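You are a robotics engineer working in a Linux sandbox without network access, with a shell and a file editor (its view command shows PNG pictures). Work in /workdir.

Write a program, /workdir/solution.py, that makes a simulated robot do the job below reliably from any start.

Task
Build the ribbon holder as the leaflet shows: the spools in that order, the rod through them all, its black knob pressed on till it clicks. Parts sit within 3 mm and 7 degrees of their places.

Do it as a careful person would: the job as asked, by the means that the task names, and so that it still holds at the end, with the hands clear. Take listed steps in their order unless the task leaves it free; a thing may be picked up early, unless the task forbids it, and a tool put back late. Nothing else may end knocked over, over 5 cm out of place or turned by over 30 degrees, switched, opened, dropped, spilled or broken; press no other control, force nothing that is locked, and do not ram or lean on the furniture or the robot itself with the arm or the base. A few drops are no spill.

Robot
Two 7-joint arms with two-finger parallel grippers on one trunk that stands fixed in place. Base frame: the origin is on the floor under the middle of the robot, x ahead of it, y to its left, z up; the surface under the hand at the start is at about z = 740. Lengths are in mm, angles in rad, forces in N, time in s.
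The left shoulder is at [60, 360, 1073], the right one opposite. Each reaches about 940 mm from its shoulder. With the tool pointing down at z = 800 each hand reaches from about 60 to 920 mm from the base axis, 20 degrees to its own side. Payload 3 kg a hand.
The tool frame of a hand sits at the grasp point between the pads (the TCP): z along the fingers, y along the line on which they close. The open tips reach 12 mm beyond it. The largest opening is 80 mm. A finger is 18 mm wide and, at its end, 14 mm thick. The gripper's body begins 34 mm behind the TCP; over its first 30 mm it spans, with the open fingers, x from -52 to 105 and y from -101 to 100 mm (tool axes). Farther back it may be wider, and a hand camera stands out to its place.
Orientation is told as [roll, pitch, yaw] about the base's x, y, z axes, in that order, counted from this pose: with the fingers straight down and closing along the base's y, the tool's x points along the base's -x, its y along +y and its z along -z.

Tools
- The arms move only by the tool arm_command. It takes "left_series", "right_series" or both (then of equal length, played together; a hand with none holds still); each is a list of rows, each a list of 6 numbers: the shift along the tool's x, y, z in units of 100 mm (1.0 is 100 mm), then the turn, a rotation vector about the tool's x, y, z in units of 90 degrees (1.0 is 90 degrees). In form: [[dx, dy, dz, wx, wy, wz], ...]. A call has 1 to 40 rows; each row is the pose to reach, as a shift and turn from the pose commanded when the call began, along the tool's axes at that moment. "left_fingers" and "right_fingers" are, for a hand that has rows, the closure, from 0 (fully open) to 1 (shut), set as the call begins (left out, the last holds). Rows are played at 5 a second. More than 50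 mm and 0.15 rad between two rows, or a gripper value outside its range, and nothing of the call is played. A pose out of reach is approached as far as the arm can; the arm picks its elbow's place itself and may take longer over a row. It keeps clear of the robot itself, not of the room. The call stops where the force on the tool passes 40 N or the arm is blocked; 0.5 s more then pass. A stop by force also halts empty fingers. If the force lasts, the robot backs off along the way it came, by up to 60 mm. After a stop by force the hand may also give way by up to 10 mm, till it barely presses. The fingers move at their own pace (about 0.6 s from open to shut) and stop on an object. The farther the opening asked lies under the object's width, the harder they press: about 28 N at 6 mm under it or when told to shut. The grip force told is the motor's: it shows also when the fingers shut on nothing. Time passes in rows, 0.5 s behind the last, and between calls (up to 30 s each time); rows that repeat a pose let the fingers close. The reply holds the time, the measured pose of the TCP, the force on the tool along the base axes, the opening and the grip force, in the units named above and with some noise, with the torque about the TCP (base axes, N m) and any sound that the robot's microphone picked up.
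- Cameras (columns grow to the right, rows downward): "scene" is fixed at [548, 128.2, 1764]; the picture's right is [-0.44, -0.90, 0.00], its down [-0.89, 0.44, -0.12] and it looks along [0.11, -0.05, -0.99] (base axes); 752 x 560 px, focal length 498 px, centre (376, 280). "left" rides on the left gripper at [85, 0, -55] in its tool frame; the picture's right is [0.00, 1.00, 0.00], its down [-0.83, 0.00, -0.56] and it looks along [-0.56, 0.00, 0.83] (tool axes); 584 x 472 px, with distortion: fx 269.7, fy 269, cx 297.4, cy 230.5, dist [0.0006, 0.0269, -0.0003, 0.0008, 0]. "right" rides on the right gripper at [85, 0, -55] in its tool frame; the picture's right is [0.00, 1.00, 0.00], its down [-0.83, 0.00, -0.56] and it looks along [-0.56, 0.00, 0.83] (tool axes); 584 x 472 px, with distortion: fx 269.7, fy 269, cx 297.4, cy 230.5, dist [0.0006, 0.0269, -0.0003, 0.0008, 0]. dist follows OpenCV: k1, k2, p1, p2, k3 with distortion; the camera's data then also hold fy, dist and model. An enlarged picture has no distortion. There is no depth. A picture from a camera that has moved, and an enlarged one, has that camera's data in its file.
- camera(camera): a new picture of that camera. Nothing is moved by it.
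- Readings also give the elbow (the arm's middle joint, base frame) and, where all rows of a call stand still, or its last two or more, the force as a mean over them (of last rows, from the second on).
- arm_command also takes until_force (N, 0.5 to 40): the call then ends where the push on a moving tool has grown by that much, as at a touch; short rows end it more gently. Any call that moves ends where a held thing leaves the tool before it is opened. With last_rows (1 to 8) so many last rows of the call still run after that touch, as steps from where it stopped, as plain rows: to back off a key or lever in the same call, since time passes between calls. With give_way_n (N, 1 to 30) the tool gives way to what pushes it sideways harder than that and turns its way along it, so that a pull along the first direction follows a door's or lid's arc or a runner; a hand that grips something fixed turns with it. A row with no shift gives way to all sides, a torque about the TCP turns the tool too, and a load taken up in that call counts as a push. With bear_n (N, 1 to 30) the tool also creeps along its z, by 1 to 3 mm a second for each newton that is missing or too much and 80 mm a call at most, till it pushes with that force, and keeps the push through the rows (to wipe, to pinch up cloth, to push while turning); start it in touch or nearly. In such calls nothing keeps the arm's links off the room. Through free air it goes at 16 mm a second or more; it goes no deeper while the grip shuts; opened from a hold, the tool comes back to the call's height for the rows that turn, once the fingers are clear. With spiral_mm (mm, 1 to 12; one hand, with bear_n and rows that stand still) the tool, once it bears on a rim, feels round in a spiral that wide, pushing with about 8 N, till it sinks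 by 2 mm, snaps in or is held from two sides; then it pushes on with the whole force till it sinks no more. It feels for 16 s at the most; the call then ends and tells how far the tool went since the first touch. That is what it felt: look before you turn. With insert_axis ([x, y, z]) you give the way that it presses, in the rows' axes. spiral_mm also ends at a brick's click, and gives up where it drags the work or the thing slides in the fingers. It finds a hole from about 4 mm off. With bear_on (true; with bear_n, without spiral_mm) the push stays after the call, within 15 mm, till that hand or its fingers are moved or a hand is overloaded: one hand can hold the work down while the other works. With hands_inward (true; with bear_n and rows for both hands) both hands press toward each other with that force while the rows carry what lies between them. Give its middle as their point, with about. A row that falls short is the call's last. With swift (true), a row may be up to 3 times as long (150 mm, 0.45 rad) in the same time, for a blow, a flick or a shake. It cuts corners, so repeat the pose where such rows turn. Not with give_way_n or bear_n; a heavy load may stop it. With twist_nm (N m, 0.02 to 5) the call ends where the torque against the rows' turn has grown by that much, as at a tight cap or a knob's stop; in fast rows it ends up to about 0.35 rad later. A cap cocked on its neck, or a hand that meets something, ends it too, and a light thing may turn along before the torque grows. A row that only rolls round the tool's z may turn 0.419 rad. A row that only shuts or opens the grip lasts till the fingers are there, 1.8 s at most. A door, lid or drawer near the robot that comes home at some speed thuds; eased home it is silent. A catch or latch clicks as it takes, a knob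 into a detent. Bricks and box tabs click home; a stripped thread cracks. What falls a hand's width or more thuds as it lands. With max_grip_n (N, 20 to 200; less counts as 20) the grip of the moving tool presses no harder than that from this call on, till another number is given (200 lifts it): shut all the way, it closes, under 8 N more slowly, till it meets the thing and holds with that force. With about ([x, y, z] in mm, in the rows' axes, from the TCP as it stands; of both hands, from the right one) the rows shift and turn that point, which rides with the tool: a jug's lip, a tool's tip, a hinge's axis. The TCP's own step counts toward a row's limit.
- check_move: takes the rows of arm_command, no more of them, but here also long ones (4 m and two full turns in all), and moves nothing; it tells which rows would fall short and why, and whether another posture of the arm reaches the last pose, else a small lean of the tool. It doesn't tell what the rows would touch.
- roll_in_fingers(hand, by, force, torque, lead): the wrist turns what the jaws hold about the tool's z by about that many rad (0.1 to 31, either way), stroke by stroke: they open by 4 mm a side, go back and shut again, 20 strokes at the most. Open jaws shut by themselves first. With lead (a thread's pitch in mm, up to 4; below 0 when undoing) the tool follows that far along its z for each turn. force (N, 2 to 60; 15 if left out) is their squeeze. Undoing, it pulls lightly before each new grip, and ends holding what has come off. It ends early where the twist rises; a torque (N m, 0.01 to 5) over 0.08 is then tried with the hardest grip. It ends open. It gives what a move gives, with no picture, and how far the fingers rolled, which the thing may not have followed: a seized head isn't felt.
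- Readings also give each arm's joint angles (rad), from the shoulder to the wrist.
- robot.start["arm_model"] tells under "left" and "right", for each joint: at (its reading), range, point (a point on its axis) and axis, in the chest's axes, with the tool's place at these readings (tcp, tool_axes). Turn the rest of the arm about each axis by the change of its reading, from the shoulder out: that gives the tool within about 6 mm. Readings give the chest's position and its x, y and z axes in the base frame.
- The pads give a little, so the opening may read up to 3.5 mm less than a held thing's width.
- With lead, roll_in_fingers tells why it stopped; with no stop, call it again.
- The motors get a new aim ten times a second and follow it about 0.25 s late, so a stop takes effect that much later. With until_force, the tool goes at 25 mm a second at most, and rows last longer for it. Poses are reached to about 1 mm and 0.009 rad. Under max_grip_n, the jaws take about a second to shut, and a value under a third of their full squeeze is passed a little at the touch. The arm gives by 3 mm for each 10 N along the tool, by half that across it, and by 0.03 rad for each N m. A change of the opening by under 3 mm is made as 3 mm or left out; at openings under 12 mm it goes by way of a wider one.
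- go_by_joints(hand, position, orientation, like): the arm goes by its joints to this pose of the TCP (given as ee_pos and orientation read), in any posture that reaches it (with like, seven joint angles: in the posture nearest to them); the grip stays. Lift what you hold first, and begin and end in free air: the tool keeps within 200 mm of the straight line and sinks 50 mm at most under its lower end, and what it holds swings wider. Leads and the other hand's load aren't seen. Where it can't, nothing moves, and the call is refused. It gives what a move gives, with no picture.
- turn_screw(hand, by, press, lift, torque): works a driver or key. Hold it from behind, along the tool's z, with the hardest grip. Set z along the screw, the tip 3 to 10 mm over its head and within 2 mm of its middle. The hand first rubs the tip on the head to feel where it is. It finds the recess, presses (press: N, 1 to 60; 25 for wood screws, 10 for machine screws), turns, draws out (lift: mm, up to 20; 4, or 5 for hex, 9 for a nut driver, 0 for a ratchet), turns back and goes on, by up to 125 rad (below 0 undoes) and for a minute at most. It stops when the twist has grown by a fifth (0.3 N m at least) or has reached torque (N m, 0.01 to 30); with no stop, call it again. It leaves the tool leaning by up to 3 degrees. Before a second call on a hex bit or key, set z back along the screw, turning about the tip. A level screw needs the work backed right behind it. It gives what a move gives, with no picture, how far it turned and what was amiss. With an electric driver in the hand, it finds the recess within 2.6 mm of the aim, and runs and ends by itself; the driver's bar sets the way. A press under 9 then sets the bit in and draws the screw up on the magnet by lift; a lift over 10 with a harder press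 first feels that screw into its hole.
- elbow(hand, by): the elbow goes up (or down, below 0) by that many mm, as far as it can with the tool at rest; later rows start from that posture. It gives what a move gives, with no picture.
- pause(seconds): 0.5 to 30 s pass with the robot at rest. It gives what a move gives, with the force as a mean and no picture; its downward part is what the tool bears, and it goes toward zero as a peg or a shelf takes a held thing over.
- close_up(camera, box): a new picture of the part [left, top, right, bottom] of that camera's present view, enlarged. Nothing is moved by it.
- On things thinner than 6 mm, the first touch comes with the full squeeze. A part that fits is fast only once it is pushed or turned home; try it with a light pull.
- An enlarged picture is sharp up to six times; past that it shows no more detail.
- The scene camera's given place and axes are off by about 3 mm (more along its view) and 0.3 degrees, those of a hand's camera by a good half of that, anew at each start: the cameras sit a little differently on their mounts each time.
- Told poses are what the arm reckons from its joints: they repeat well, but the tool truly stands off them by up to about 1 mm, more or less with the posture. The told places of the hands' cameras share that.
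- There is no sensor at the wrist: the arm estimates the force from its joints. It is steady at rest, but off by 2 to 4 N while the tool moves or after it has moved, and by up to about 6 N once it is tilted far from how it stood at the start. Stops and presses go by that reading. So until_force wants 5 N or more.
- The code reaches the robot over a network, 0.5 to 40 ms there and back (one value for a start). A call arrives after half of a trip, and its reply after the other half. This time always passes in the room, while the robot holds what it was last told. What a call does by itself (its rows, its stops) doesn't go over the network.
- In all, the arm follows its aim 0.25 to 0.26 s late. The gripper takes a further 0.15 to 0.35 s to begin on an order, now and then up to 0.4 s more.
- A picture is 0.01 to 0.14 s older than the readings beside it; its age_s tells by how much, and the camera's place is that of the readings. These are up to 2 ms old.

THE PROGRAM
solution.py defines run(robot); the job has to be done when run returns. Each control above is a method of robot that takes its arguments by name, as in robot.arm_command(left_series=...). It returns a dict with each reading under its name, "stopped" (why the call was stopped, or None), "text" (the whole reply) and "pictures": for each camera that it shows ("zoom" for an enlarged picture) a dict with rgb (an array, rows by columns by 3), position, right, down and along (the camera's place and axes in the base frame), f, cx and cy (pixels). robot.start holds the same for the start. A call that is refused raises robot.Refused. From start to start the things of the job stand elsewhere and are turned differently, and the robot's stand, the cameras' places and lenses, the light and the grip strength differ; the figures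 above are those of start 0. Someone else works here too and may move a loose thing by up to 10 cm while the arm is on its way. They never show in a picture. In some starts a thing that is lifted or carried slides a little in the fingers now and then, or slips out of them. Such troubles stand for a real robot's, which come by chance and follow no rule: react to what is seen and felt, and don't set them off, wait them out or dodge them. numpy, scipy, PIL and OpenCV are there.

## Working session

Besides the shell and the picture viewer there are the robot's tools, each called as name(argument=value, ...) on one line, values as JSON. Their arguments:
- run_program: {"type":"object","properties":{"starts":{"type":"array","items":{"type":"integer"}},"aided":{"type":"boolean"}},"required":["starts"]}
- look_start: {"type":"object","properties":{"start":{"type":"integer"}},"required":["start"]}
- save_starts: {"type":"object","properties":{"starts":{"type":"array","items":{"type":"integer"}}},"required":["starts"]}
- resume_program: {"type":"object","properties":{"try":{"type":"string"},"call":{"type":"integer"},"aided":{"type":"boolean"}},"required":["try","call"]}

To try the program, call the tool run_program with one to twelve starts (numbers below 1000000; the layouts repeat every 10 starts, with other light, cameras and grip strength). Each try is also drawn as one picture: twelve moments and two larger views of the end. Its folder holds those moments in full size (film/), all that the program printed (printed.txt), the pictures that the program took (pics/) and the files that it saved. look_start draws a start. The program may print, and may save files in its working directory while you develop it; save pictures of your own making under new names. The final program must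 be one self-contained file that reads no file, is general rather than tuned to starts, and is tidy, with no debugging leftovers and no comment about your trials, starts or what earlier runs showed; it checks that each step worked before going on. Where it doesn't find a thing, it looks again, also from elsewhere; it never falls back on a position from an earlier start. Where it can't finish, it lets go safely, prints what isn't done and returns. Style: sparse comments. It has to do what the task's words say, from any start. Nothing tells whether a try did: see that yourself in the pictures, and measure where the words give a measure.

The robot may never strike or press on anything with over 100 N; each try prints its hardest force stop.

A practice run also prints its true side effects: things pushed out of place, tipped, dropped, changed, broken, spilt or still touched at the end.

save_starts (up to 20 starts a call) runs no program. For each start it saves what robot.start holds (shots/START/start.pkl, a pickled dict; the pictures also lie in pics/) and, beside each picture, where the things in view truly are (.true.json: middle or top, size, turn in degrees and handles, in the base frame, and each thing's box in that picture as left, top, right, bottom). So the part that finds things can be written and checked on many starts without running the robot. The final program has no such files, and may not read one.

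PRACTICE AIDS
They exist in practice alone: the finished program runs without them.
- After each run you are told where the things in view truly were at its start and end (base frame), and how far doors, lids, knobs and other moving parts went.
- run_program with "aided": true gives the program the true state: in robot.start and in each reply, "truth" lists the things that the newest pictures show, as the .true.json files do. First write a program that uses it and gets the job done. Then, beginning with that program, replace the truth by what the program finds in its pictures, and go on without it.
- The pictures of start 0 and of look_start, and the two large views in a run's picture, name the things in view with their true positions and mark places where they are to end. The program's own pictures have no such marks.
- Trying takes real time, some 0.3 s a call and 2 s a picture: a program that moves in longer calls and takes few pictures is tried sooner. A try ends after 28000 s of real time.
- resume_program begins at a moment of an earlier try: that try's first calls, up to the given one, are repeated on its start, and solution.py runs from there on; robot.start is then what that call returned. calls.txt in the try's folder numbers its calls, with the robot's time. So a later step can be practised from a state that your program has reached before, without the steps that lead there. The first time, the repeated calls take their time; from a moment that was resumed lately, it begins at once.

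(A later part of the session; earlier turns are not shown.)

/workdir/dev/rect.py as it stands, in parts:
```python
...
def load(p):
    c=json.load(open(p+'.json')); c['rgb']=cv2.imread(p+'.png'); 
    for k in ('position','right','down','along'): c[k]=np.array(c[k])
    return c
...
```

```bash
mkdir -p /workdir/dev/src; cd /workdir/dev/src; cat > 10_geometry.py <<'E'
"""Builds the ribbon holder: base, end panels, spools, rod, knob and top rail."""
import cv2
import numpy as np
from scipy import ndimage
from scipy.spatial.transform import Rotation

TABLE = 740.0
X, Y, Z = np.eye(3)
DOWN = np.diag([-1.0, 1.0, -1.0])


class Trouble(Exception):
    """A step did not work and may be tried anew."""


# ---------------------------------------------------------------- poses

def norm(v):
    return np.linalg.norm(v, axis=-1)


def unit(v):
    v = np.asarray(v, float)
    return v / np.maximum(norm(v), 1e-9)[..., None]


def shift(x=0.0, y=0.0, z=0.0):
    T = np.eye(4)
    T[:3, 3] = x, y, z
    return T


def turn(axis, degrees):
    T = np.eye(4)
    T[:3, :3] = Rotation.from_rotvec(np.radians(degrees) * np.asarray(axis, float)).as_matrix()
    return T


def pose(position, axes):
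    T = shift(*position)
    T[:3, :3] = axes[:3, :3]
    return T


def inv(T):
    return np.linalg.inv(T)


def apply(T, points):
    return np.asarray(points, float) @ np.swapaxes(T[..., :3, :3], -1, -2) + (
        T[..., None, :3, 3] if T.ndim > 2 else T[:3, 3])


def rotvec(R):
    return Rotation.from_matrix(R[..., :3, :3]).as_rotvec()


def angle(a, b):
    return np.degrees(np.arccos(np.clip(np.sum(unit(a) * unit(b), -1), -1, 1)))


def heading(v):
    return np.degrees(np.arctan2(v[..., 1], v[..., 0]))


def wrap(degrees):
    return (degrees + 180) % 360 - 180


def tool(yaw=0.0, tilt=0.0):
    """Fingers down, then tilted about the closing line; above 0 the camera's side goes up."""
    return turn(Z, yaw) @ pose((0, 0, 0), DOWN) @ turn(Y, tilt)


def aligned(T, own, to):
    """T turned about its origin the shortest way, so that its direction `own` becomes `to`."""
    v = T[:3, :3] @ own
    return pose(T[:3, 3], turn(unit(np.cross(v, to)), angle(v, to)) @ T)


# ---------------------------------------------------------------- shapes

class Shape:
    """Boxes and drums (about z), with the edges that a camera sees on them."""

    def __init__(self, *colours):
        self.colours = colours
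        self.boxes, self.drums, self.rims, self.sides = [], [], [], []
        self.points, self.tangents = np.zeros((0, 3)), np.zeros((0, 3))

    def line(self, a, b):
        a, b = np.array(a, float), np.array(b, float)
        n = max(2, int(norm(b - a) / 3))
        t = (np.arange(n)[:, None] + 1) / (n + 1)
        self.points = np.vstack([self.points, a + t * (b - a)])
        self.tangents = np.vstack([self.tangents, np.tile(unit(b - a), (n, 1))])
        return self

    def frame(self, x, half_x, half_y, z):
        c = [(x + i * half_x, j * half_y, z) for i, j in ((1, 1), (-1, 1), (-1, -1), (1, -1))]
        for k in range(4):
            self.line(c[k - 1], c[k])
        return self

    def solid(self, lo, hi):
        self.boxes.append((np.array(lo, float), np.array(hi, float)))
        return self

    def box(self, x, half_x, half_y, half_z):
        self.solid((x - half_x, -half_y, -half_z), (x + half_x, half_y, half_z))
        half_x, half_y, half_z = half_x - BEVEL, half_y - BEVEL, half_z - BEVEL
        for i in (-1, 1):
            self.frame(x, half_x, half_y, i * half_z)
            for j in (-1, 1):
                self.line((x + i * half_x, j * half_y, -half_z), (x + i * half_x, j * half_y, half_z))
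        return self

    def mortise(self, x, half_x, half_y, z, chamfer):
        self.frame(x, half_x + chamfer, half_y + chamfer, z)
        return self.frame(x, half_x, half_y, z - np.sign(z) * chamfer)

    def ring(self, x, radius, z):
        a = np.linspace(0, 2 * np.pi, int(3 * radius) + 6, endpoint=False)
        out = np.stack([np.cos(a), np.sin(a), 0 * a], -1)
        self.points = np.vstack([self.points, out * radius + (x, 0, z)])
        self.tangents = np.vstack([self.tangents, np.cross(Z, out)])
        return self

    def drum(self, radius, z0, z1, round0=0.0, round1=0.0):
        self.drums.append((radius, z0 + round0 / 2, z1 - round1 / 2))
        self.sides.append((radius, z0 + round0, z1 - round1))
        for z, fillet, way in ((z0, round0, -1), (z1, round1, 1)):
            if fillet:
                self.drums.append((radius - fillet / 2, z0, z1))
                self.rims.append((radius - fillet, z - way * fillet, fillet, way))
        return self

    def hulls(self):
        """The corners of each convex piece."""
        a = np.linspace(0, 2 * np.pi, 16, endpoint=False)
        out = [np.array([(x, y, z) for x in (lo[0], hi[0]) for y in (lo[1], hi[1]) for z in (lo[2], hi[2])])
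               for lo, hi in self.boxes]
        return out + [np.vstack([np.stack([r * np.cos(a), r * np.sin(a), 0 * a + z], -1) for z in ends])
                      for r, *ends in self.drums]

    def corners(self):
        return np.vstack(self.hulls())

    def hit(self, eye, rays):
        """How far each unit ray runs before it meets the shape."""
        best = np.full(len(rays), np.inf)
        rays = np.where(np.abs(rays) < 1e-9, 1e-9, rays)
        spans = []
        for lo, hi in self.boxes:
            a, b = (lo - eye) / rays, (hi - eye) / rays
            spans.append((np.minimum(a, b).max(1), np.maximum(a, b).min(1)))
        for radius, z0, z1 in self.drums:
            flat = np.sum(rays[:, :2] ** 2, 1)
            middle = -(rays[:, :2] @ eye[..., :2].T if eye.ndim == 1 else np.sum(rays * eye * (X + Y), 1)) / flat
            square = middle ** 2 - (np.sum(eye[..., :2] ** 2, -1) - radius ** 2) / flat
            half = np.where(square > 0, np.sqrt(np.abs(square)), -1)
            a, b = (z0 - eye[..., 2]) / rays[:, 2], (z1 - eye[..., 2]) / rays[:, 2]
            spans.append((np.maximum(middle - half, np.minimum(a, b)), np.minimum(middle + half, np.maximum(a, b))))
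        for enter, leave in spans:
            best = np.where((enter < leave) & (enter > 0), np.minimum(best, enter), best)
        return best

    def contour(self, eye):
        """Edge points seen from `eye`, their normals, and which of them lie on the outline."""
        P = [self.points]
        N = [unit(np.cross(self.tangents, self.points - eye))]
        for radius, z, fillet, way in self.rims:
            a = np.linspace(0, 2 * np.pi, int(3 * radius) + 14, endpoint=False)
            out = np.stack([np.cos(a), np.sin(a), 0 * a], -1)
            p = out * radius + z * Z
            n = unit(np.cross(np.cross(Z, out), p - eye))
            n *= np.sign(np.sum(n * out, 1) + 1e-9)[:, None]
            keep = (n[:, 2] * way > 0) | (fillet < 1)
            P.append((p + fillet * np.where((n[:, 2] * way > 0)[:, None], n, (out + way * Z) * 0.7))[keep])
            N.append(n[keep])
        for radius, z0, z1 in self.sides:
            if norm(eye[:2]) > radius:
                z = np.linspace(z0, z1, int((z1 - z0) / 2.5) + 3)[1:-1, None]
                for s in (-1, 1):
                    a = np.arctan2(eye[1], eye[0]) + s * np.arccos(radius / norm(eye[:2]))
                    out = np.array([np.cos(a), np.sin(a), 0])
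                    P.append(out * radius + z * Z)
                    N.append(np.tile(out, (len(z), 1)))
        P, N = np.vstack(P), np.vstack(N)
        seen = self.hit(eye, unit(P - eye)) > norm(P - eye) - 2.5
        P, N = P[seen], N[seen]
        ahead, behind = (np.isinf(self.hit(eye, unit(P + s * N - eye))) for s in (1.0, -1.0))
        return P, np.where((behind & ~ahead)[:, None], -N, N), ahead ^ behind


BEVEL = 0.1
PITCH, SLOT, AXIS = 29.0, 83.5, 27.2
SPOOL_COLOURS = ("red", "yellow", "green", "blue", "pink")


def make_shapes():
    base = Shape("wood", "yellow").box(0, 104, 46, 11).line((-100, -32, 11), (100, -32, 11))
    for k in range(-2, 3):
        base.mortise(k * PITCH, 11.5, 18, 11, 1.2)
    panel = Shape("white").box(-6, 40, 24, 6).box(40, 6, 10, 6)
    rail = Shape("wood").box(0, 100, 17, 6)
    for s in (-1, 1):
        base.mortise(s * SLOT, 6.2, 24.2, 11, 1.2)
        panel.ring(-15.8, 5.9, 6 * s).ring(-15.8, 4.4, 4.5 * s)
        for side in (-6, 6):
            rail.mortise(s * SLOT, 6.4, 10.4, side, 1.5)
    shapes = {"base": base, "panel": panel, "rail": rail,
              "rod": Shape("rod").drum(11, -10, 10, 4.0, 0.6).drum(4, 10, 201, 0, 1.5),
              "knob": Shape("black").drum(11, -10, 10, 0.6, 3.5)}
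    for colour in SPOOL_COLOURS:
        spool = Shape(colour).drum(25, -11, -9.4, 0.5, 0.5).drum(25, 9.4, 11, 0.5, 0.5).drum(24, -9.4, 9.4)
        for s in (-11, 11):
            spool.ring(0, 13.5, s).ring(0, 8.2, s)
        shapes[colour] = spool
    return shapes


SHAPES = make_shapes()


def hand_shape(opening):
    hand = Shape().solid((-21, -102, -112), (21, 102, -34)).solid((-53, -17, -82), (-27, 17, -44))
    hand.drums.append((48, -290, -110))
    for s in (-1, 1):
        for x, y0, y1, z0, z1 in ((10, -0.7, 16, -7, 13), (11, 7, 22, -15, -5), (12, 10, 27, -34, -14)):
            y = sorted((s * (opening / 2 + y0), s * (opening / 2 + y1)))
            hand.solid((-x, y[0], z0), (x, y[1], z1))
    return hand
E
cat > 20_vision.py <<'E'


# ---------------------------------------------------------------- seeing

# log(red / green) and log(blue / green) from white, and log(green) from the table's
COLOURS = {"table": (-0.19, -0.13, 0.0), "wood": (0.15, -0.30, 0.33), "board": (0.25, -0.24, -0.23),
           "rod": (0.30, -0.42, -0.1), "white": (0.0, 0.0, 0.58), "black": (0.0, 0.03, -0.8),
           "red": (1.15, 0.0, -0.8), "yellow": (0.19, -1.2, 0.3), "green": (-0.68, -0.64, 0.0),
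           "blue": (-0.5, 0.64, -0.35), "pink": (0.63, 0.32, -0.1)}


def log_colour(rgb):
    L = np.log(np.asarray(rgb, np.float32) + 4)
    return np.stack([L[..., 0] - L[..., 1], L[..., 2] - L[..., 1], L[..., 1]], -1)


def white_of(rgb):
    """A camera's colour cast and brightness, from the green table in its picture."""
    F = log_colour(cv2.GaussianBlur(rgb, (0, 0), 1.5)).reshape(-1, 3)
    green = (F[:, 0] < -0.05) & (F[:, 0] > -0.35) & (F[:, 1] < -0.04) & (F[:, 1] > -0.4) & (F[:, 2] > 3.7)
    if green.mean() < 0.03:
        raise Trouble("the table is not in view")
    return np.median(F[green], 0) - np.float32(COLOURS["table"])


def misfit(F, name, by_brightness=False):
    """Squared distance of colours from a named one, in spreads."""
    a, b, light = COLOURS[name]
    size = np.hypot(a, b)
    along = np.array([a, b]) / size if size > 0.1 else np.array([1.0, 0.0])
    da, db = F[..., 0] - a, F[..., 1] - b
    far = ((da * along[0] + db * along[1]) / (0.06 + 0.27 * size)) ** 2
    far += ((db * along[0] - da * along[1]) / (0.06 + 0.12 * size)) ** 2
    dl = F[..., 2] - light
    if name == "black":
        return far * 0.4 + (np.maximum(dl, 0) / 0.35) ** 2
    if by_brightness:
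        return far + (dl / (0.2 + 0.4 * max(size - 0.4, 0) ** 0.5)) ** 2
    return far + (np.minimum(dl + 1.0, 0) / 0.3) ** 2 * (name == "white")


class View:
    """A picture with its camera's pose and the robot's parts that may hide things in it."""

    def __init__(self, picture, T, white, blockers=()):
        self.rgb = picture["rgb"].astype(np.float32)
        self.f, self.fy = picture["f"], picture.get("fy", picture["f"])
        self.cx, self.cy, self.dist = picture["cx"], picture["cy"], picture.get("dist")
        self.T, self.white, self.blockers = T, white, list(blockers)
        self.blurred, self.classes = {}, None

    @property
    def eye(self):
        return self.T[:3, 3]

    def project(self, points):
        d = (points - self.eye) @ self.T[:3, :3]
        depth = np.maximum(d[..., 2], 1e-3)
        x, y = np.clip(d[..., 0] / depth, -9, 9), np.clip(d[..., 1] / depth, -9, 9)
        if self.dist is not None:
            k1, k2, p1, p2, k3 = self.dist
            r = np.minimum(x * x + y * y, 3)
            g = 1 + k1 * r + k2 * r * r + k3 * r ** 3
            x, y = x * g + 2 * p1 * x * y + p2 * (r + 2 * x * x), y * g + p1 * (r + 2 * y * y) + 2 * p2 * x * y
        return np.stack([self.cx - 0.5 + self.f * x, self.cy - 0.5 + self.fy * y], -1).astype(np.float32)

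    def sees(self, points, others=(), margin=3):
        uv = self.project(points)
        ok = np.all((uv > margin) & (uv < np.array(self.rgb.shape[1::-1]) - 1 - margin), -1)
        for shape, T in self.blockers + list(others):
            local = apply(inv(T), np.vstack([self.eye, points]))
            ok &= shape.hit(local[0], unit(local[1:] - local[0])) > norm(points - self.eye) - 2.5
        return ok

    def sample(self, points, image=None):
        uv = self.project(points)
        return cv2.remap(self.rgb if image is None else image, uv[..., 0], uv[..., 1], cv2.INTER_LINEAR,
                         borderMode=cv2.BORDER_REPLICATE)

    def smooth(self, pixels):
        key = round(2 * np.log2(max(pixels, 0.7)))
        if key not in self.blurred:
            self.blurred[key] = cv2.GaussianBlur(self.rgb, (0, 0), 2 ** (key / 2))
        return self.blurred[key]

    def colour(self, rgb):
        return log_colour(rgb) - self.white

    def chance(self, *names):
        """For each pixel, how likely it shows one of these colours."""
        if self.classes is None:
            F = self.colour(self.smooth(0.7))
            odds = {name: np.exp(-0.5 * misfit(F, name, True)) for name in COLOURS}
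            total = sum(odds.values()) + 0.003
            self.classes = {name: (p / total).astype(np.float32) for name, p in odds.items()}
        return sum(self.classes[name] for name in names)

    def edges(self, shape, T, span, others):
        """For each contour point: the offsets of the strongest picture edges near it, and their weights."""
        P, N, outer = shape.contour(apply(inv(T), self.eye))
        P, N = apply(T, P), N @ T[:3, :3].T
        keep = self.sees(P, others) & self.sees(P + N, others) & self.sees(P - N, others)
        P, N, outer = P[keep], N[keep], outer[keep]
        if not len(P):
            return P, N, np.zeros((0, 4)), np.zeros((0, 4)), outer, np.zeros(0)
        pixel = float(np.median((P - self.eye) @ self.T[:3, 2])) / self.f
        step = max(0.6 * pixel, span / 24)
        side = int(np.ceil(max(3.0 * pixel, 2.5 * step, 0.6) / step))
        count = int(span / step) + side + 2
        s = np.arange(-count, count + 1) * step
        along = unit(np.cross(N, P - self.eye))
        image = self.smooth(step / pixel)
        rgb = sum(self.sample(P[:, None] + N[:, None] * s[:, None] + k * along[:, None], image)
                  for k in (-0.9, -0.45, 0, 0.45, 0.9)) / 5
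        slope = norm(rgb[:, 2:] - rgb[:, :-2])
        level = ndimage.uniform_filter1d(norm(rgb), 2 * side + 1, axis=1)[:, 1:-1] + 25
        inner = slice(side, slope.shape[1] - side)
        g, before, after = (np.roll(slope, k, 1)[:, inner] for k in (0, 1, -1))
        offset = s[1:-1][inner] + step * np.clip(0.5 * (before - after) / np.minimum(before + after - 2 * g, -1e-6), -1, 1)
        contrast = (norm(rgb[:, 2 * side:] - rgb[:, :-2 * side])[:, 1:-1] + g * side) / 2 / level[:, inner]
        F = self.colour(rgb)
        own = np.max([np.exp(-0.5 * misfit(F, name) / 2) for name in shape.colours], 0)[:, 1:-1]
        inside, outside = own[:, :-2 * side], own[:, 2 * side:]
        gate = np.where(outer[:, None], (0.1 + 0.9 * inside) * (1 - 0.5 * outside),
                        0.1 + 0.9 * np.maximum(inside, outside))
        weight = ((g >= before) & (g > after)) * gate * contrast ** 2 / (contrast ** 2 + 0.1 ** 2)
        top = np.argsort(-weight, 1)[:, :4]
        return (P, N, np.take_along_axis(offset, top, 1), np.take_along_axis(weight, top, 1), outer,
                np.full(len(P), pixel))


def fit(pieces, prior, views, spread, others=(), reach=8.0, axes=np.eye(3), start=None):
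    """The pose at which the pieces' edges lie on the pictures' edges, and the share of them that does.

    `spread` is the doubt of `prior`: three shifts (mm) and three turns (degrees) along `axes`.
    """
    both = np.kron(np.eye(2), axes)
    stiffness = both @ np.diag(1 / np.r_[spread[:3], np.radians(spread[3:])] ** 2) @ both.T
    T = prior if start is None else start
    stages = [(s, s / 3) for s in (16, 11, 8, 5.5, 4, 2.7) if s <= reach] + [(2, 0.6), (1.6, 0.4), (1.6, 0.3)]
    for span, blur in stages:
        found = []
        for view in views:
            for k, (shape, local) in enumerate(pieces):
                rest = [(s, T @ m) for j, (s, m) in enumerate(pieces) if j != k]
                found.append(view.edges(shape, T @ local, span, list(others) + rest))
        P, N, offset, weight, outer, pixel = (np.concatenate(v) for v in zip(*found))
        if len(P) < 8:
            return prior, 0.0
        J = np.hstack([N, np.cross(P - T[:3, 3], N)])
        away = np.r_[T[:3, 3] - prior[:3, 3], rotvec(T @ inv(prior))]
        x = np.zeros(6)
        for width in blur * np.array([1.3, 1.15, 1, 1, 0.85, 0.85, 0.7, 0.7]):
            width = np.hypot(width, 0.4 * pixel)
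            pull = weight * np.exp(-0.5 * ((offset - (J @ x)[:, None]) / width[:, None]) ** 2)
            total = pull.sum(1)
            trust = total / (total + 0.15) / (width + 0.5) ** 2
            target = (pull * offset).sum(1) / (total + 1e-9)
            x = np.linalg.solve(J.T @ (J * trust[:, None]) + stiffness, J.T @ (trust * target) - stiffness @ away)
        T = pose(T[:3, 3] + x[:3], turn(x[3:], np.degrees(1)) @ T)
    near = np.abs(offset - (J @ x)[:, None]) < 0.45 + 0.7 * pixel[:, None]
    matched = np.clip((weight * near).max(1) / 0.25, 0, 1)
    share = np.where(outer, 1.0, 0.4)
    return T, float(matched @ share / (share.sum() + 3))


def alone(shape):
    return [(shape, np.eye(4))]


def camera_pose(picture):
    axes = np.column_stack([picture["right"], picture["down"], picture["along"]])
    return pose(picture["position"], Rotation.from_matrix(axes).as_matrix())
E
cat > ../dbg.py <<'E'
import os, glob, json, pickle, sys, time
_src=''.join(open(f).read() for f in sorted(glob.glob('/workdir/dev/src/*.py')))
open('/tmp/_all.py','w').write(_src)
exec(compile(_src,'/tmp/_all.py','exec'))
np.set_printoptions(precision=2,suppress=True,linewidth=160)
def loadpic(p):
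    c=json.load(open(p+'.json')); c['rgb']=cv2.imread(p+'.png')[...,::-1].copy(); return c
def runview(run,n):
    d=glob.glob(f'/workdir/runs/{run:03d}_*')[0]
    p=glob.glob(f'{d}/pics/{n:03d}_*.png')[0][:-4]; c=loadpic(p)
    cam='scene' if c['position'][2]>1500 else ('left' if run==5 else 'right')
    return View(c,camera_pose(c),white_of(loadpic(f'{d}/pics/000_{cam}')['rgb']))
def draw(view,items,others=(),scale=1,gamma=.7):
    im=(255*(view.rgb[...,::-1]/255)**gamma).astype(np.uint8); im=cv2.resize(im,None,fx=scale,fy=scale,interpolation=cv2.INTER_CUBIC)
    for shape,T in items:
        P,N,o=shape.contour(apply(inv(T),view.eye)); P=apply(T,P)
        if not len(P): continue
        k=view.sees(P,others)
        for uv,oo in zip((view.project(P[k])+.5)*scale-.5,o[k]):
            cv2.circle(im,(int(uv[0]*16),int(uv[1]*16)),16,(255,0,255) if oo else (255,255,0),-1,cv2.LINE_AA,4)
    return im
def sheet(ims,cols,path='/tmp/a.png',sc=1):
    ims=[cv2.resize(i,None,fx=sc,fy=sc,interpolation=cv2.INTER_AREA) for i in ims]
    h=max(i.shape[0] for i in ims); w=max(i.shape[1] for i in ims)
    W=np.zeros((h*((len(ims)+cols-1)//cols),w*cols,3),np.uint8)
    for k,i in enumerate(ims): W[k//cols*h:k//cols*h+i.shape[0],k%cols*w:k%cols*w+i.shape[1]]=i
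    cv2.imwrite(path,W)
def pp(T): return '%s %s'%(T[:3,3],Rotation.from_matrix(T[:3,:3]).as_euler('xyz',degrees=True))
E
cat > /tmp/t.py <<'E'
exec(open('/workdir/dev/dbg.py').read())
sp=np.array([5,5,5,3,3,5.])
ims=[]
for run,n,k,T in ((5,17,'base',shift(733,63,751)@turn(Z,51)),(4,17,'panel',shift(727,-127,754)@turn(Z,3)),(4,23,'rail',shift(723,-200,754)),
  (4,26,'rod',shift(655.5,-270,764)@turn(Y,90)),(4,30,'rod',shift(655.5,-270,764)@turn(Y,90)),(5,33,'knob',shift(897,101,750)),(5,6,'yellow',shift(705,331,771)@turn(X,90)),(5,13,'blue',shift(705,275,771)@turn(X,90))):
    v=runview(run,n); t=time.time()
    F,q=fit(alone(SHAPES[k]),T,[v],sp if k!='rod' else np.array([5,5,1,1,.5,1]))
    print(k,pp(F),round(q,2),round(time.time()-t,2)); ims.append(draw(v,[(SHAPES[k],F)]))
sheet(ims,3)
E
python3 /tmp/t.py
```

```text
base [730.84  65.08 755.11] [ 0.15  0.03 51.22] 0.9 0.11
panel [ 729.35 -128.12  753.85] [0.01 0.1  2.67] 0.95 0.04
rail [ 726.27 -200.62  754.17] [0.13 0.   0.22] 0.98 0.05
rod [ 657.32 -271.47  763.65] [ 0.45 89.98  0.57] 0.95 0.03
rod [ 656.67 -271.65  763.97] [-179.9    89.98 -179.84] 0.95 0.03
knob [895.57 101.49 751.3 ] [0.07 0.11 0.  ] 0.9 0.04
yellow [704.74 332.62 773.88] [89.09 -0.    0.06] 0.95 0.07
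blue [705.79 275.26 773.55] [90.35 -0.    0.1 ] 0.98 0.05
```

View /tmp/a.png

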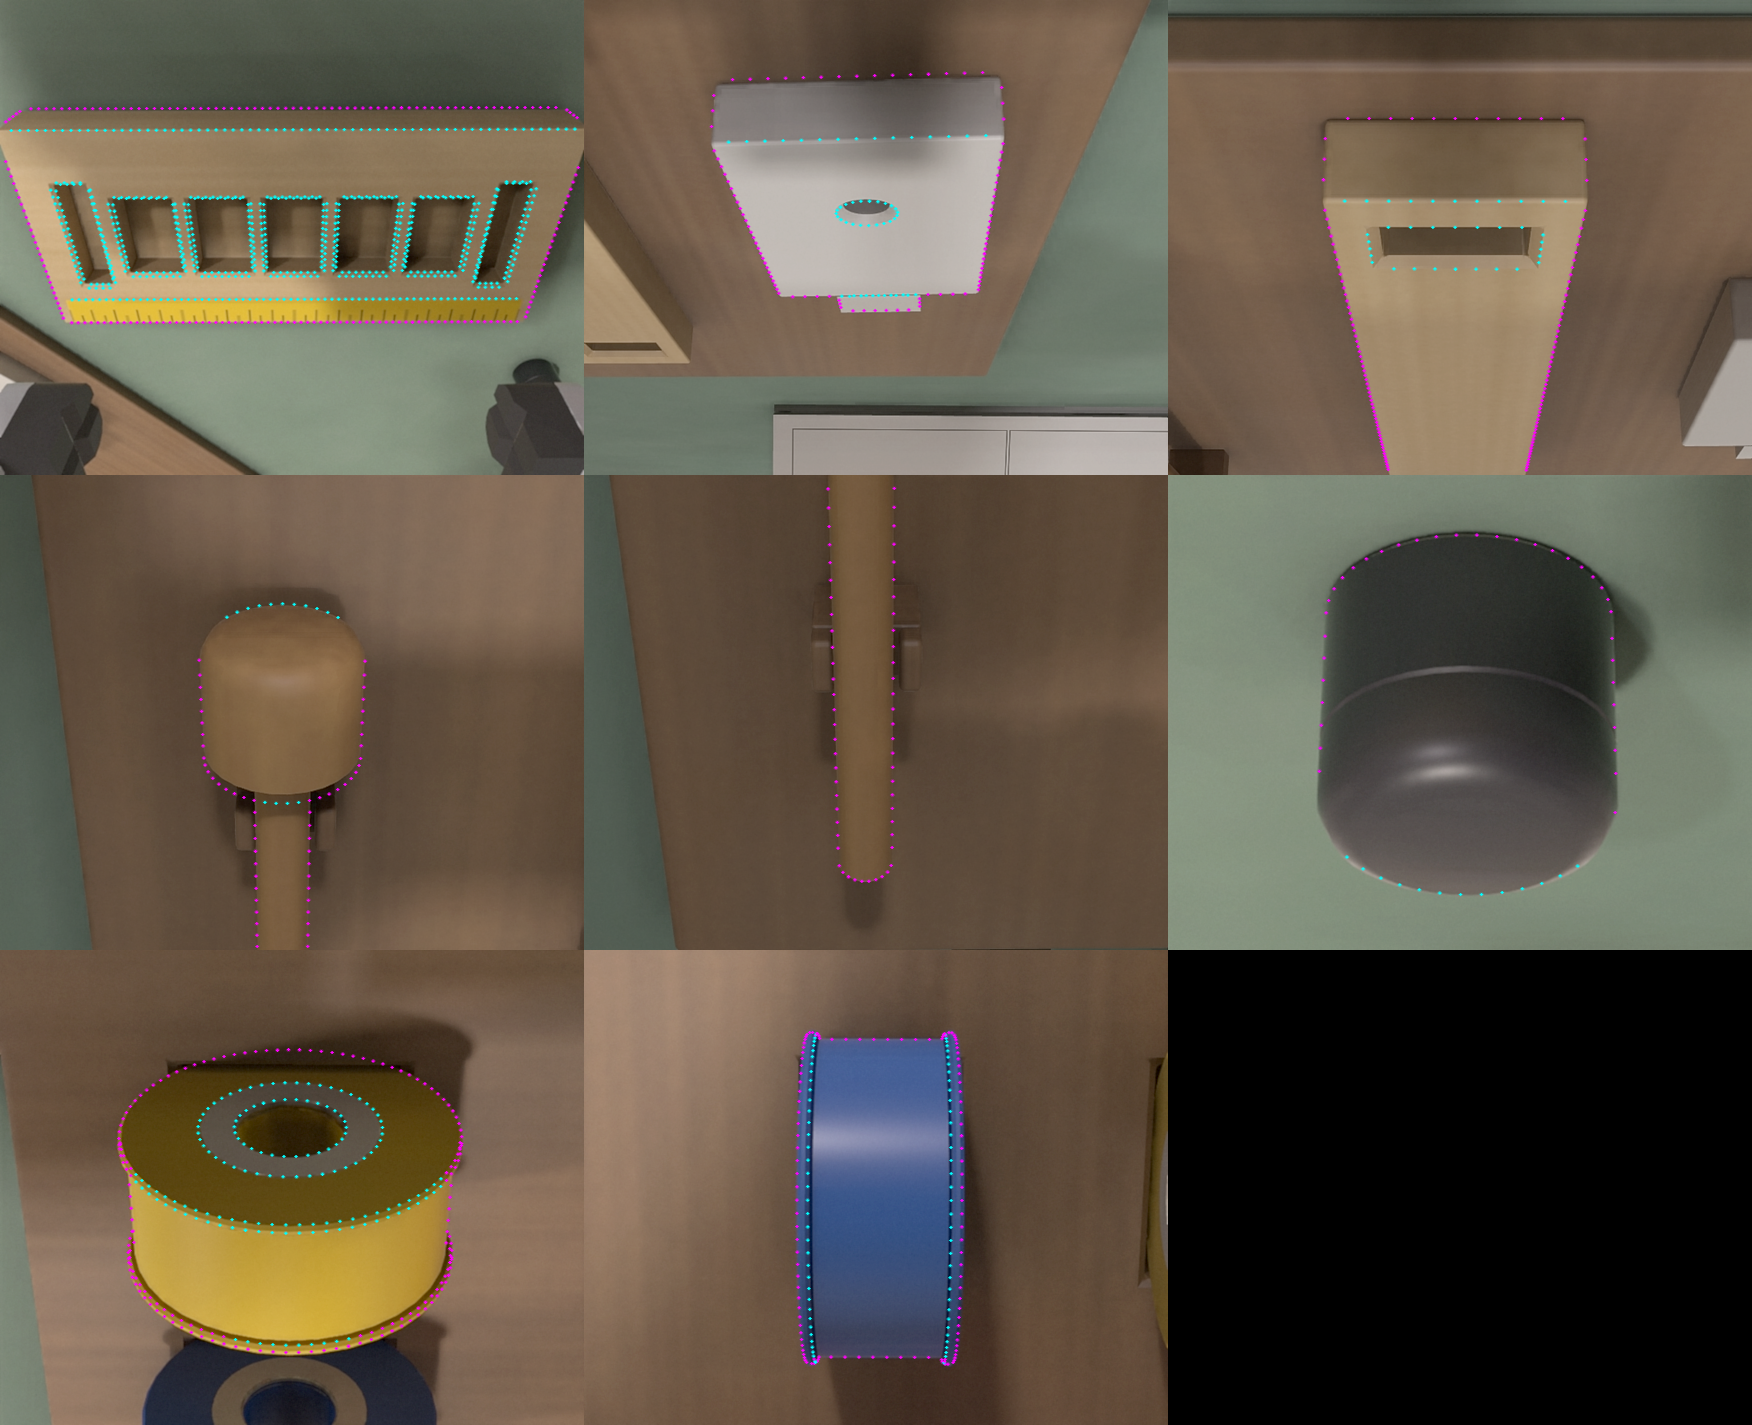

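```bash
cd /workdir/dev/src; python3 - <<'E'
s=open('10_geometry.py').read()
s=s.replace('drum(11, -10, 10, 4.0, 0.6).drum(4, 10, 201, 0, 1.5)','drum(11, -9, 9, 4.0, 0.6).drum(4, 9, 202, 0, 1.5)')
open('10_geometry.py','w').write(s)
E
cat >> 20_vision.py <<'E'


MOUNT = pose((85, 0, -55), turn(Y, -34.2) @ turn(Z, 90))


def true_mount(picture, white, opening):
    """Where a hand's camera really sits, from the seams between its pads and fingers."""
    seams = Shape("black")
    for s in (-1, 1):
        for dz in (0.0, 1.0, 2.0):
            seams.line((9, s * (opening / 2 + 9.1), dz - 5), (9, s * (opening / 2 + 9.1), dz + 7))
            seams.line((dz - 8, s * (opening / 2 + 7.6), -5.5), (dz + 7, s * (opening / 2 + 7.6), -5.5))
    view = View(picture, MOUNT, white)
    spread = np.array([2, 2, 2, 0.15, 0.15, 0.15])
    T, share = max((fit(alone(seams), np.eye(4), [view], spread, reach=4, start=shift(0, y, z))
                    for y in (-2, 0, 2) for z in (-3, 0, 3)), key=lambda f: f[1])
    return inv(T) @ MOUNT, share
E
cat > /tmp/t.py <<'E'
exec(open('/workdir/dev/dbg.py').read())
import re
print(MOUNT)
out=[]
for s in range(20):
    d=pickle.load(open(f'/workdir/shots/{s}/start.pkl','rb'))
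    for h in ('left','right'):
        c=d['pictures'][h]; M,q=true_mount(c,white_of(c['rgb']),d[h+'_gripper_width']); D=M@inv(MOUNT)
        out.append(np.r_[D[:3,3],np.degrees(rotvec(D)),q])
out=np.array(out); print(out[:4]); print(out.mean(0),out.std(0),out[:,6].min())
c=loadpic('/workdir/runs/005_start0/pics/000_left'); w=white_of(c['rgb']); M,q=true_mount(c,w,79.9)
for n in (5,8,16,27,39):
    print(n,true_mount(loadpic(f'/workdir/runs/005_start0/pics/{n:03d}_left'),w,79.9)[0][:3,3])
print('zoom',true_mount(loadpic(f'/workdir/runs/005_start0/pics/017_zoom'),w,79.9))
L=[l for l in open('/workdir/runs/005_start0/printed.txt') if l.startswith('left t')]
B=shift(733,63,751)@turn(Z,51)
for n,i,k,T in ((5,0,'base',B),(16,4,'base',B),(17,4,'base',B),(21,4,'base',B),(24,5,'base',B),(25,5,'base',B),(27,6,'base',B),(28,6,'base',B),(35,9,'base',B),(33,8,'knob',shift(897,101,750)),(36,9,'knob',shift(897,101,750)),(6,0,'yellow',shift(705,331,771)@turn(X,90)),(9,1,'yellow',shift(705,331,771)@turn(X,90)),(13,2,'blue',shift(705,275,771)@turn(X,90))):
    v=runview(5,n); m=re.findall(r'\[[^\]]*\]',L[i]); H=pose(eval(m[0]),Rotation.from_euler('xyz',eval(m[1])).as_matrix()@DOWN)
    told=v.T.copy(); o=[]
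    for C in (told@inv(MOUNT)@M, pose(H[:3,3],told@inv(MOUNT))@M):
        v.T=C; F,q=fit(alone(SHAPES[k]),T,[v],np.array([5,5,5,3,3,5.])); o+=[F[:3,3]-T[:3,3],np.degrees(rotvec(F@inv(T)))]
    print(n,k,o[0],o[2],o[3],round(q,2))
E
python3 /tmp/t.py
```

```text
[[  0.    -0.83  -0.56  85.  ]
 [  1.     0.     0.     0.  ]
 [  0.    -0.56   0.83 -55.  ]
 [  0.     0.     0.     1.  ]]
[[-1.72  0.76  4.67  0.01 -0.   -0.    0.88]
 [ 1.77  0.13  0.5   0.01  0.   -0.01  0.88]
 [ 1.52 -0.8  -0.39  0.    0.   -0.    0.88]
 [ 1.73 -0.03 -2.17  0.02  0.   -0.01  0.88]]
[-0.11  0.25  0.16  0.01  0.   -0.    0.88] [1.25 0.94 1.79 0.01 0.   0.01 0.  ] 0.878048780487805
5 [ 83.22   0.73 -50.38]
8 [ 83.2    0.75 -50.32]
16 [ 83.33   0.77 -50.37]
27 [ 83.17   0.71 -50.38]
39 [ 83.26   0.75 -50.39]
zoom (array([[ -0.  ,  -0.83,  -0.56,  83.29],
       [  1.  ,  -0.  ,   0.  ,   0.78],
       [ -0.  ,  -0.56,   0.83, -53.8 ],
       [  0.  ,   0.  ,   0.  ,   1.  ]]), 0.7228201177731405)
5 base [-0.02  1.93 -0.34] [-0.66  1.25 -0.74] [ 0.   -0.16  0.33] 0.77
16 base [-0.06  1.39 -0.79] [-0.3   0.33 -0.81] [0.08 0.18 0.18] 0.88
17 base [-0.39  1.63 -0.53] [-0.19  0.33 -0.56] [0.08 0.14 0.23] 0.9
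21 base [-0.59  1.46  0.2 ] [-0.55  0.2  -0.08] [0.16 0.49 0.1 ] 0.94
24 base [-0.13  1.33 -0.27] [-0.56  0.57 -0.7 ] [0.14 0.04 0.19] 0.8
25 base [ 0.24  0.89 -1.36] [-0.27  0.11 -1.94] [-0.74 -0.76  0.22] 0.93
27 base [-0.26  0.85 -0.97] [-0.9   0.09 -0.97] [0.01 0.25 0.25] 0.87
28 base [-0.14  1.32 -1.16] [-0.73  0.39 -1.13] [0.21 0.02 0.23] 0.97
35 base [-0.34  1.87  0.08] [-0.89  1.26 -0.18] [ 0.17 -0.1   0.36] 0.89
33 knob [ 1.22  0.46 -1.68] [ 1.1   0.18 -1.42] [0.23 0.41 0.  ] 0.88
36 knob [ 1.12  0.48 -1.36] [ 0.69 -0.17 -1.69] [ 0.37  0.26 -0.  ] 0.92
6 yellow [ 0.47 -0.01 -1.63] [-0.34 -0.52 -1.98] [-0.98 -0.    0.07] 0.95
9 yellow [ 0.74 -0.72 -0.88] [-0.19 -0.81 -1.35] [-1.82 -0.    0.08] 0.98
13 blue [ 0.76  1.01 -2.28] [-0.    0.28 -2.58] [0.37 0.   0.09] 0.98
```

```bash
cd /workdir; cat > /tmp/t.py <<'E'
exec(open('/workdir/dev/dbg.py').read())
pal={"table":(60,110,60),"wood":(120,200,230),"board":(30,50,90),"rod":(0,130,255),"white":(255,255,255),"black":(255,0,130),"red":(0,0,255),"yellow":(0,255,255),"green":(0,255,0),"blue":(255,80,0),"pink":(200,120,255)}
ims=[]
for s in (0,4,6,8,12,16):
    d=pickle.load(open(f'/workdir/shots/{s}/start.pkl','rb')); c=d['pictures']['scene']
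    v=View(c,camera_pose(c),white_of(c['rgb']))
    im=sum(v.chance(n)[...,None]*np.array(k,np.float32) for n,k in pal.items())
    B,A=np.meshgrid(np.arange(480,-680,-1.4),np.arange(1150,500,-1.4))
    ims.append(v.sample(np.stack([A,B,0*A+750],-1),im).astype(np.uint8))
sheet(ims,2)
E
python3 /tmp/t.py
```

```text
(no output)
```

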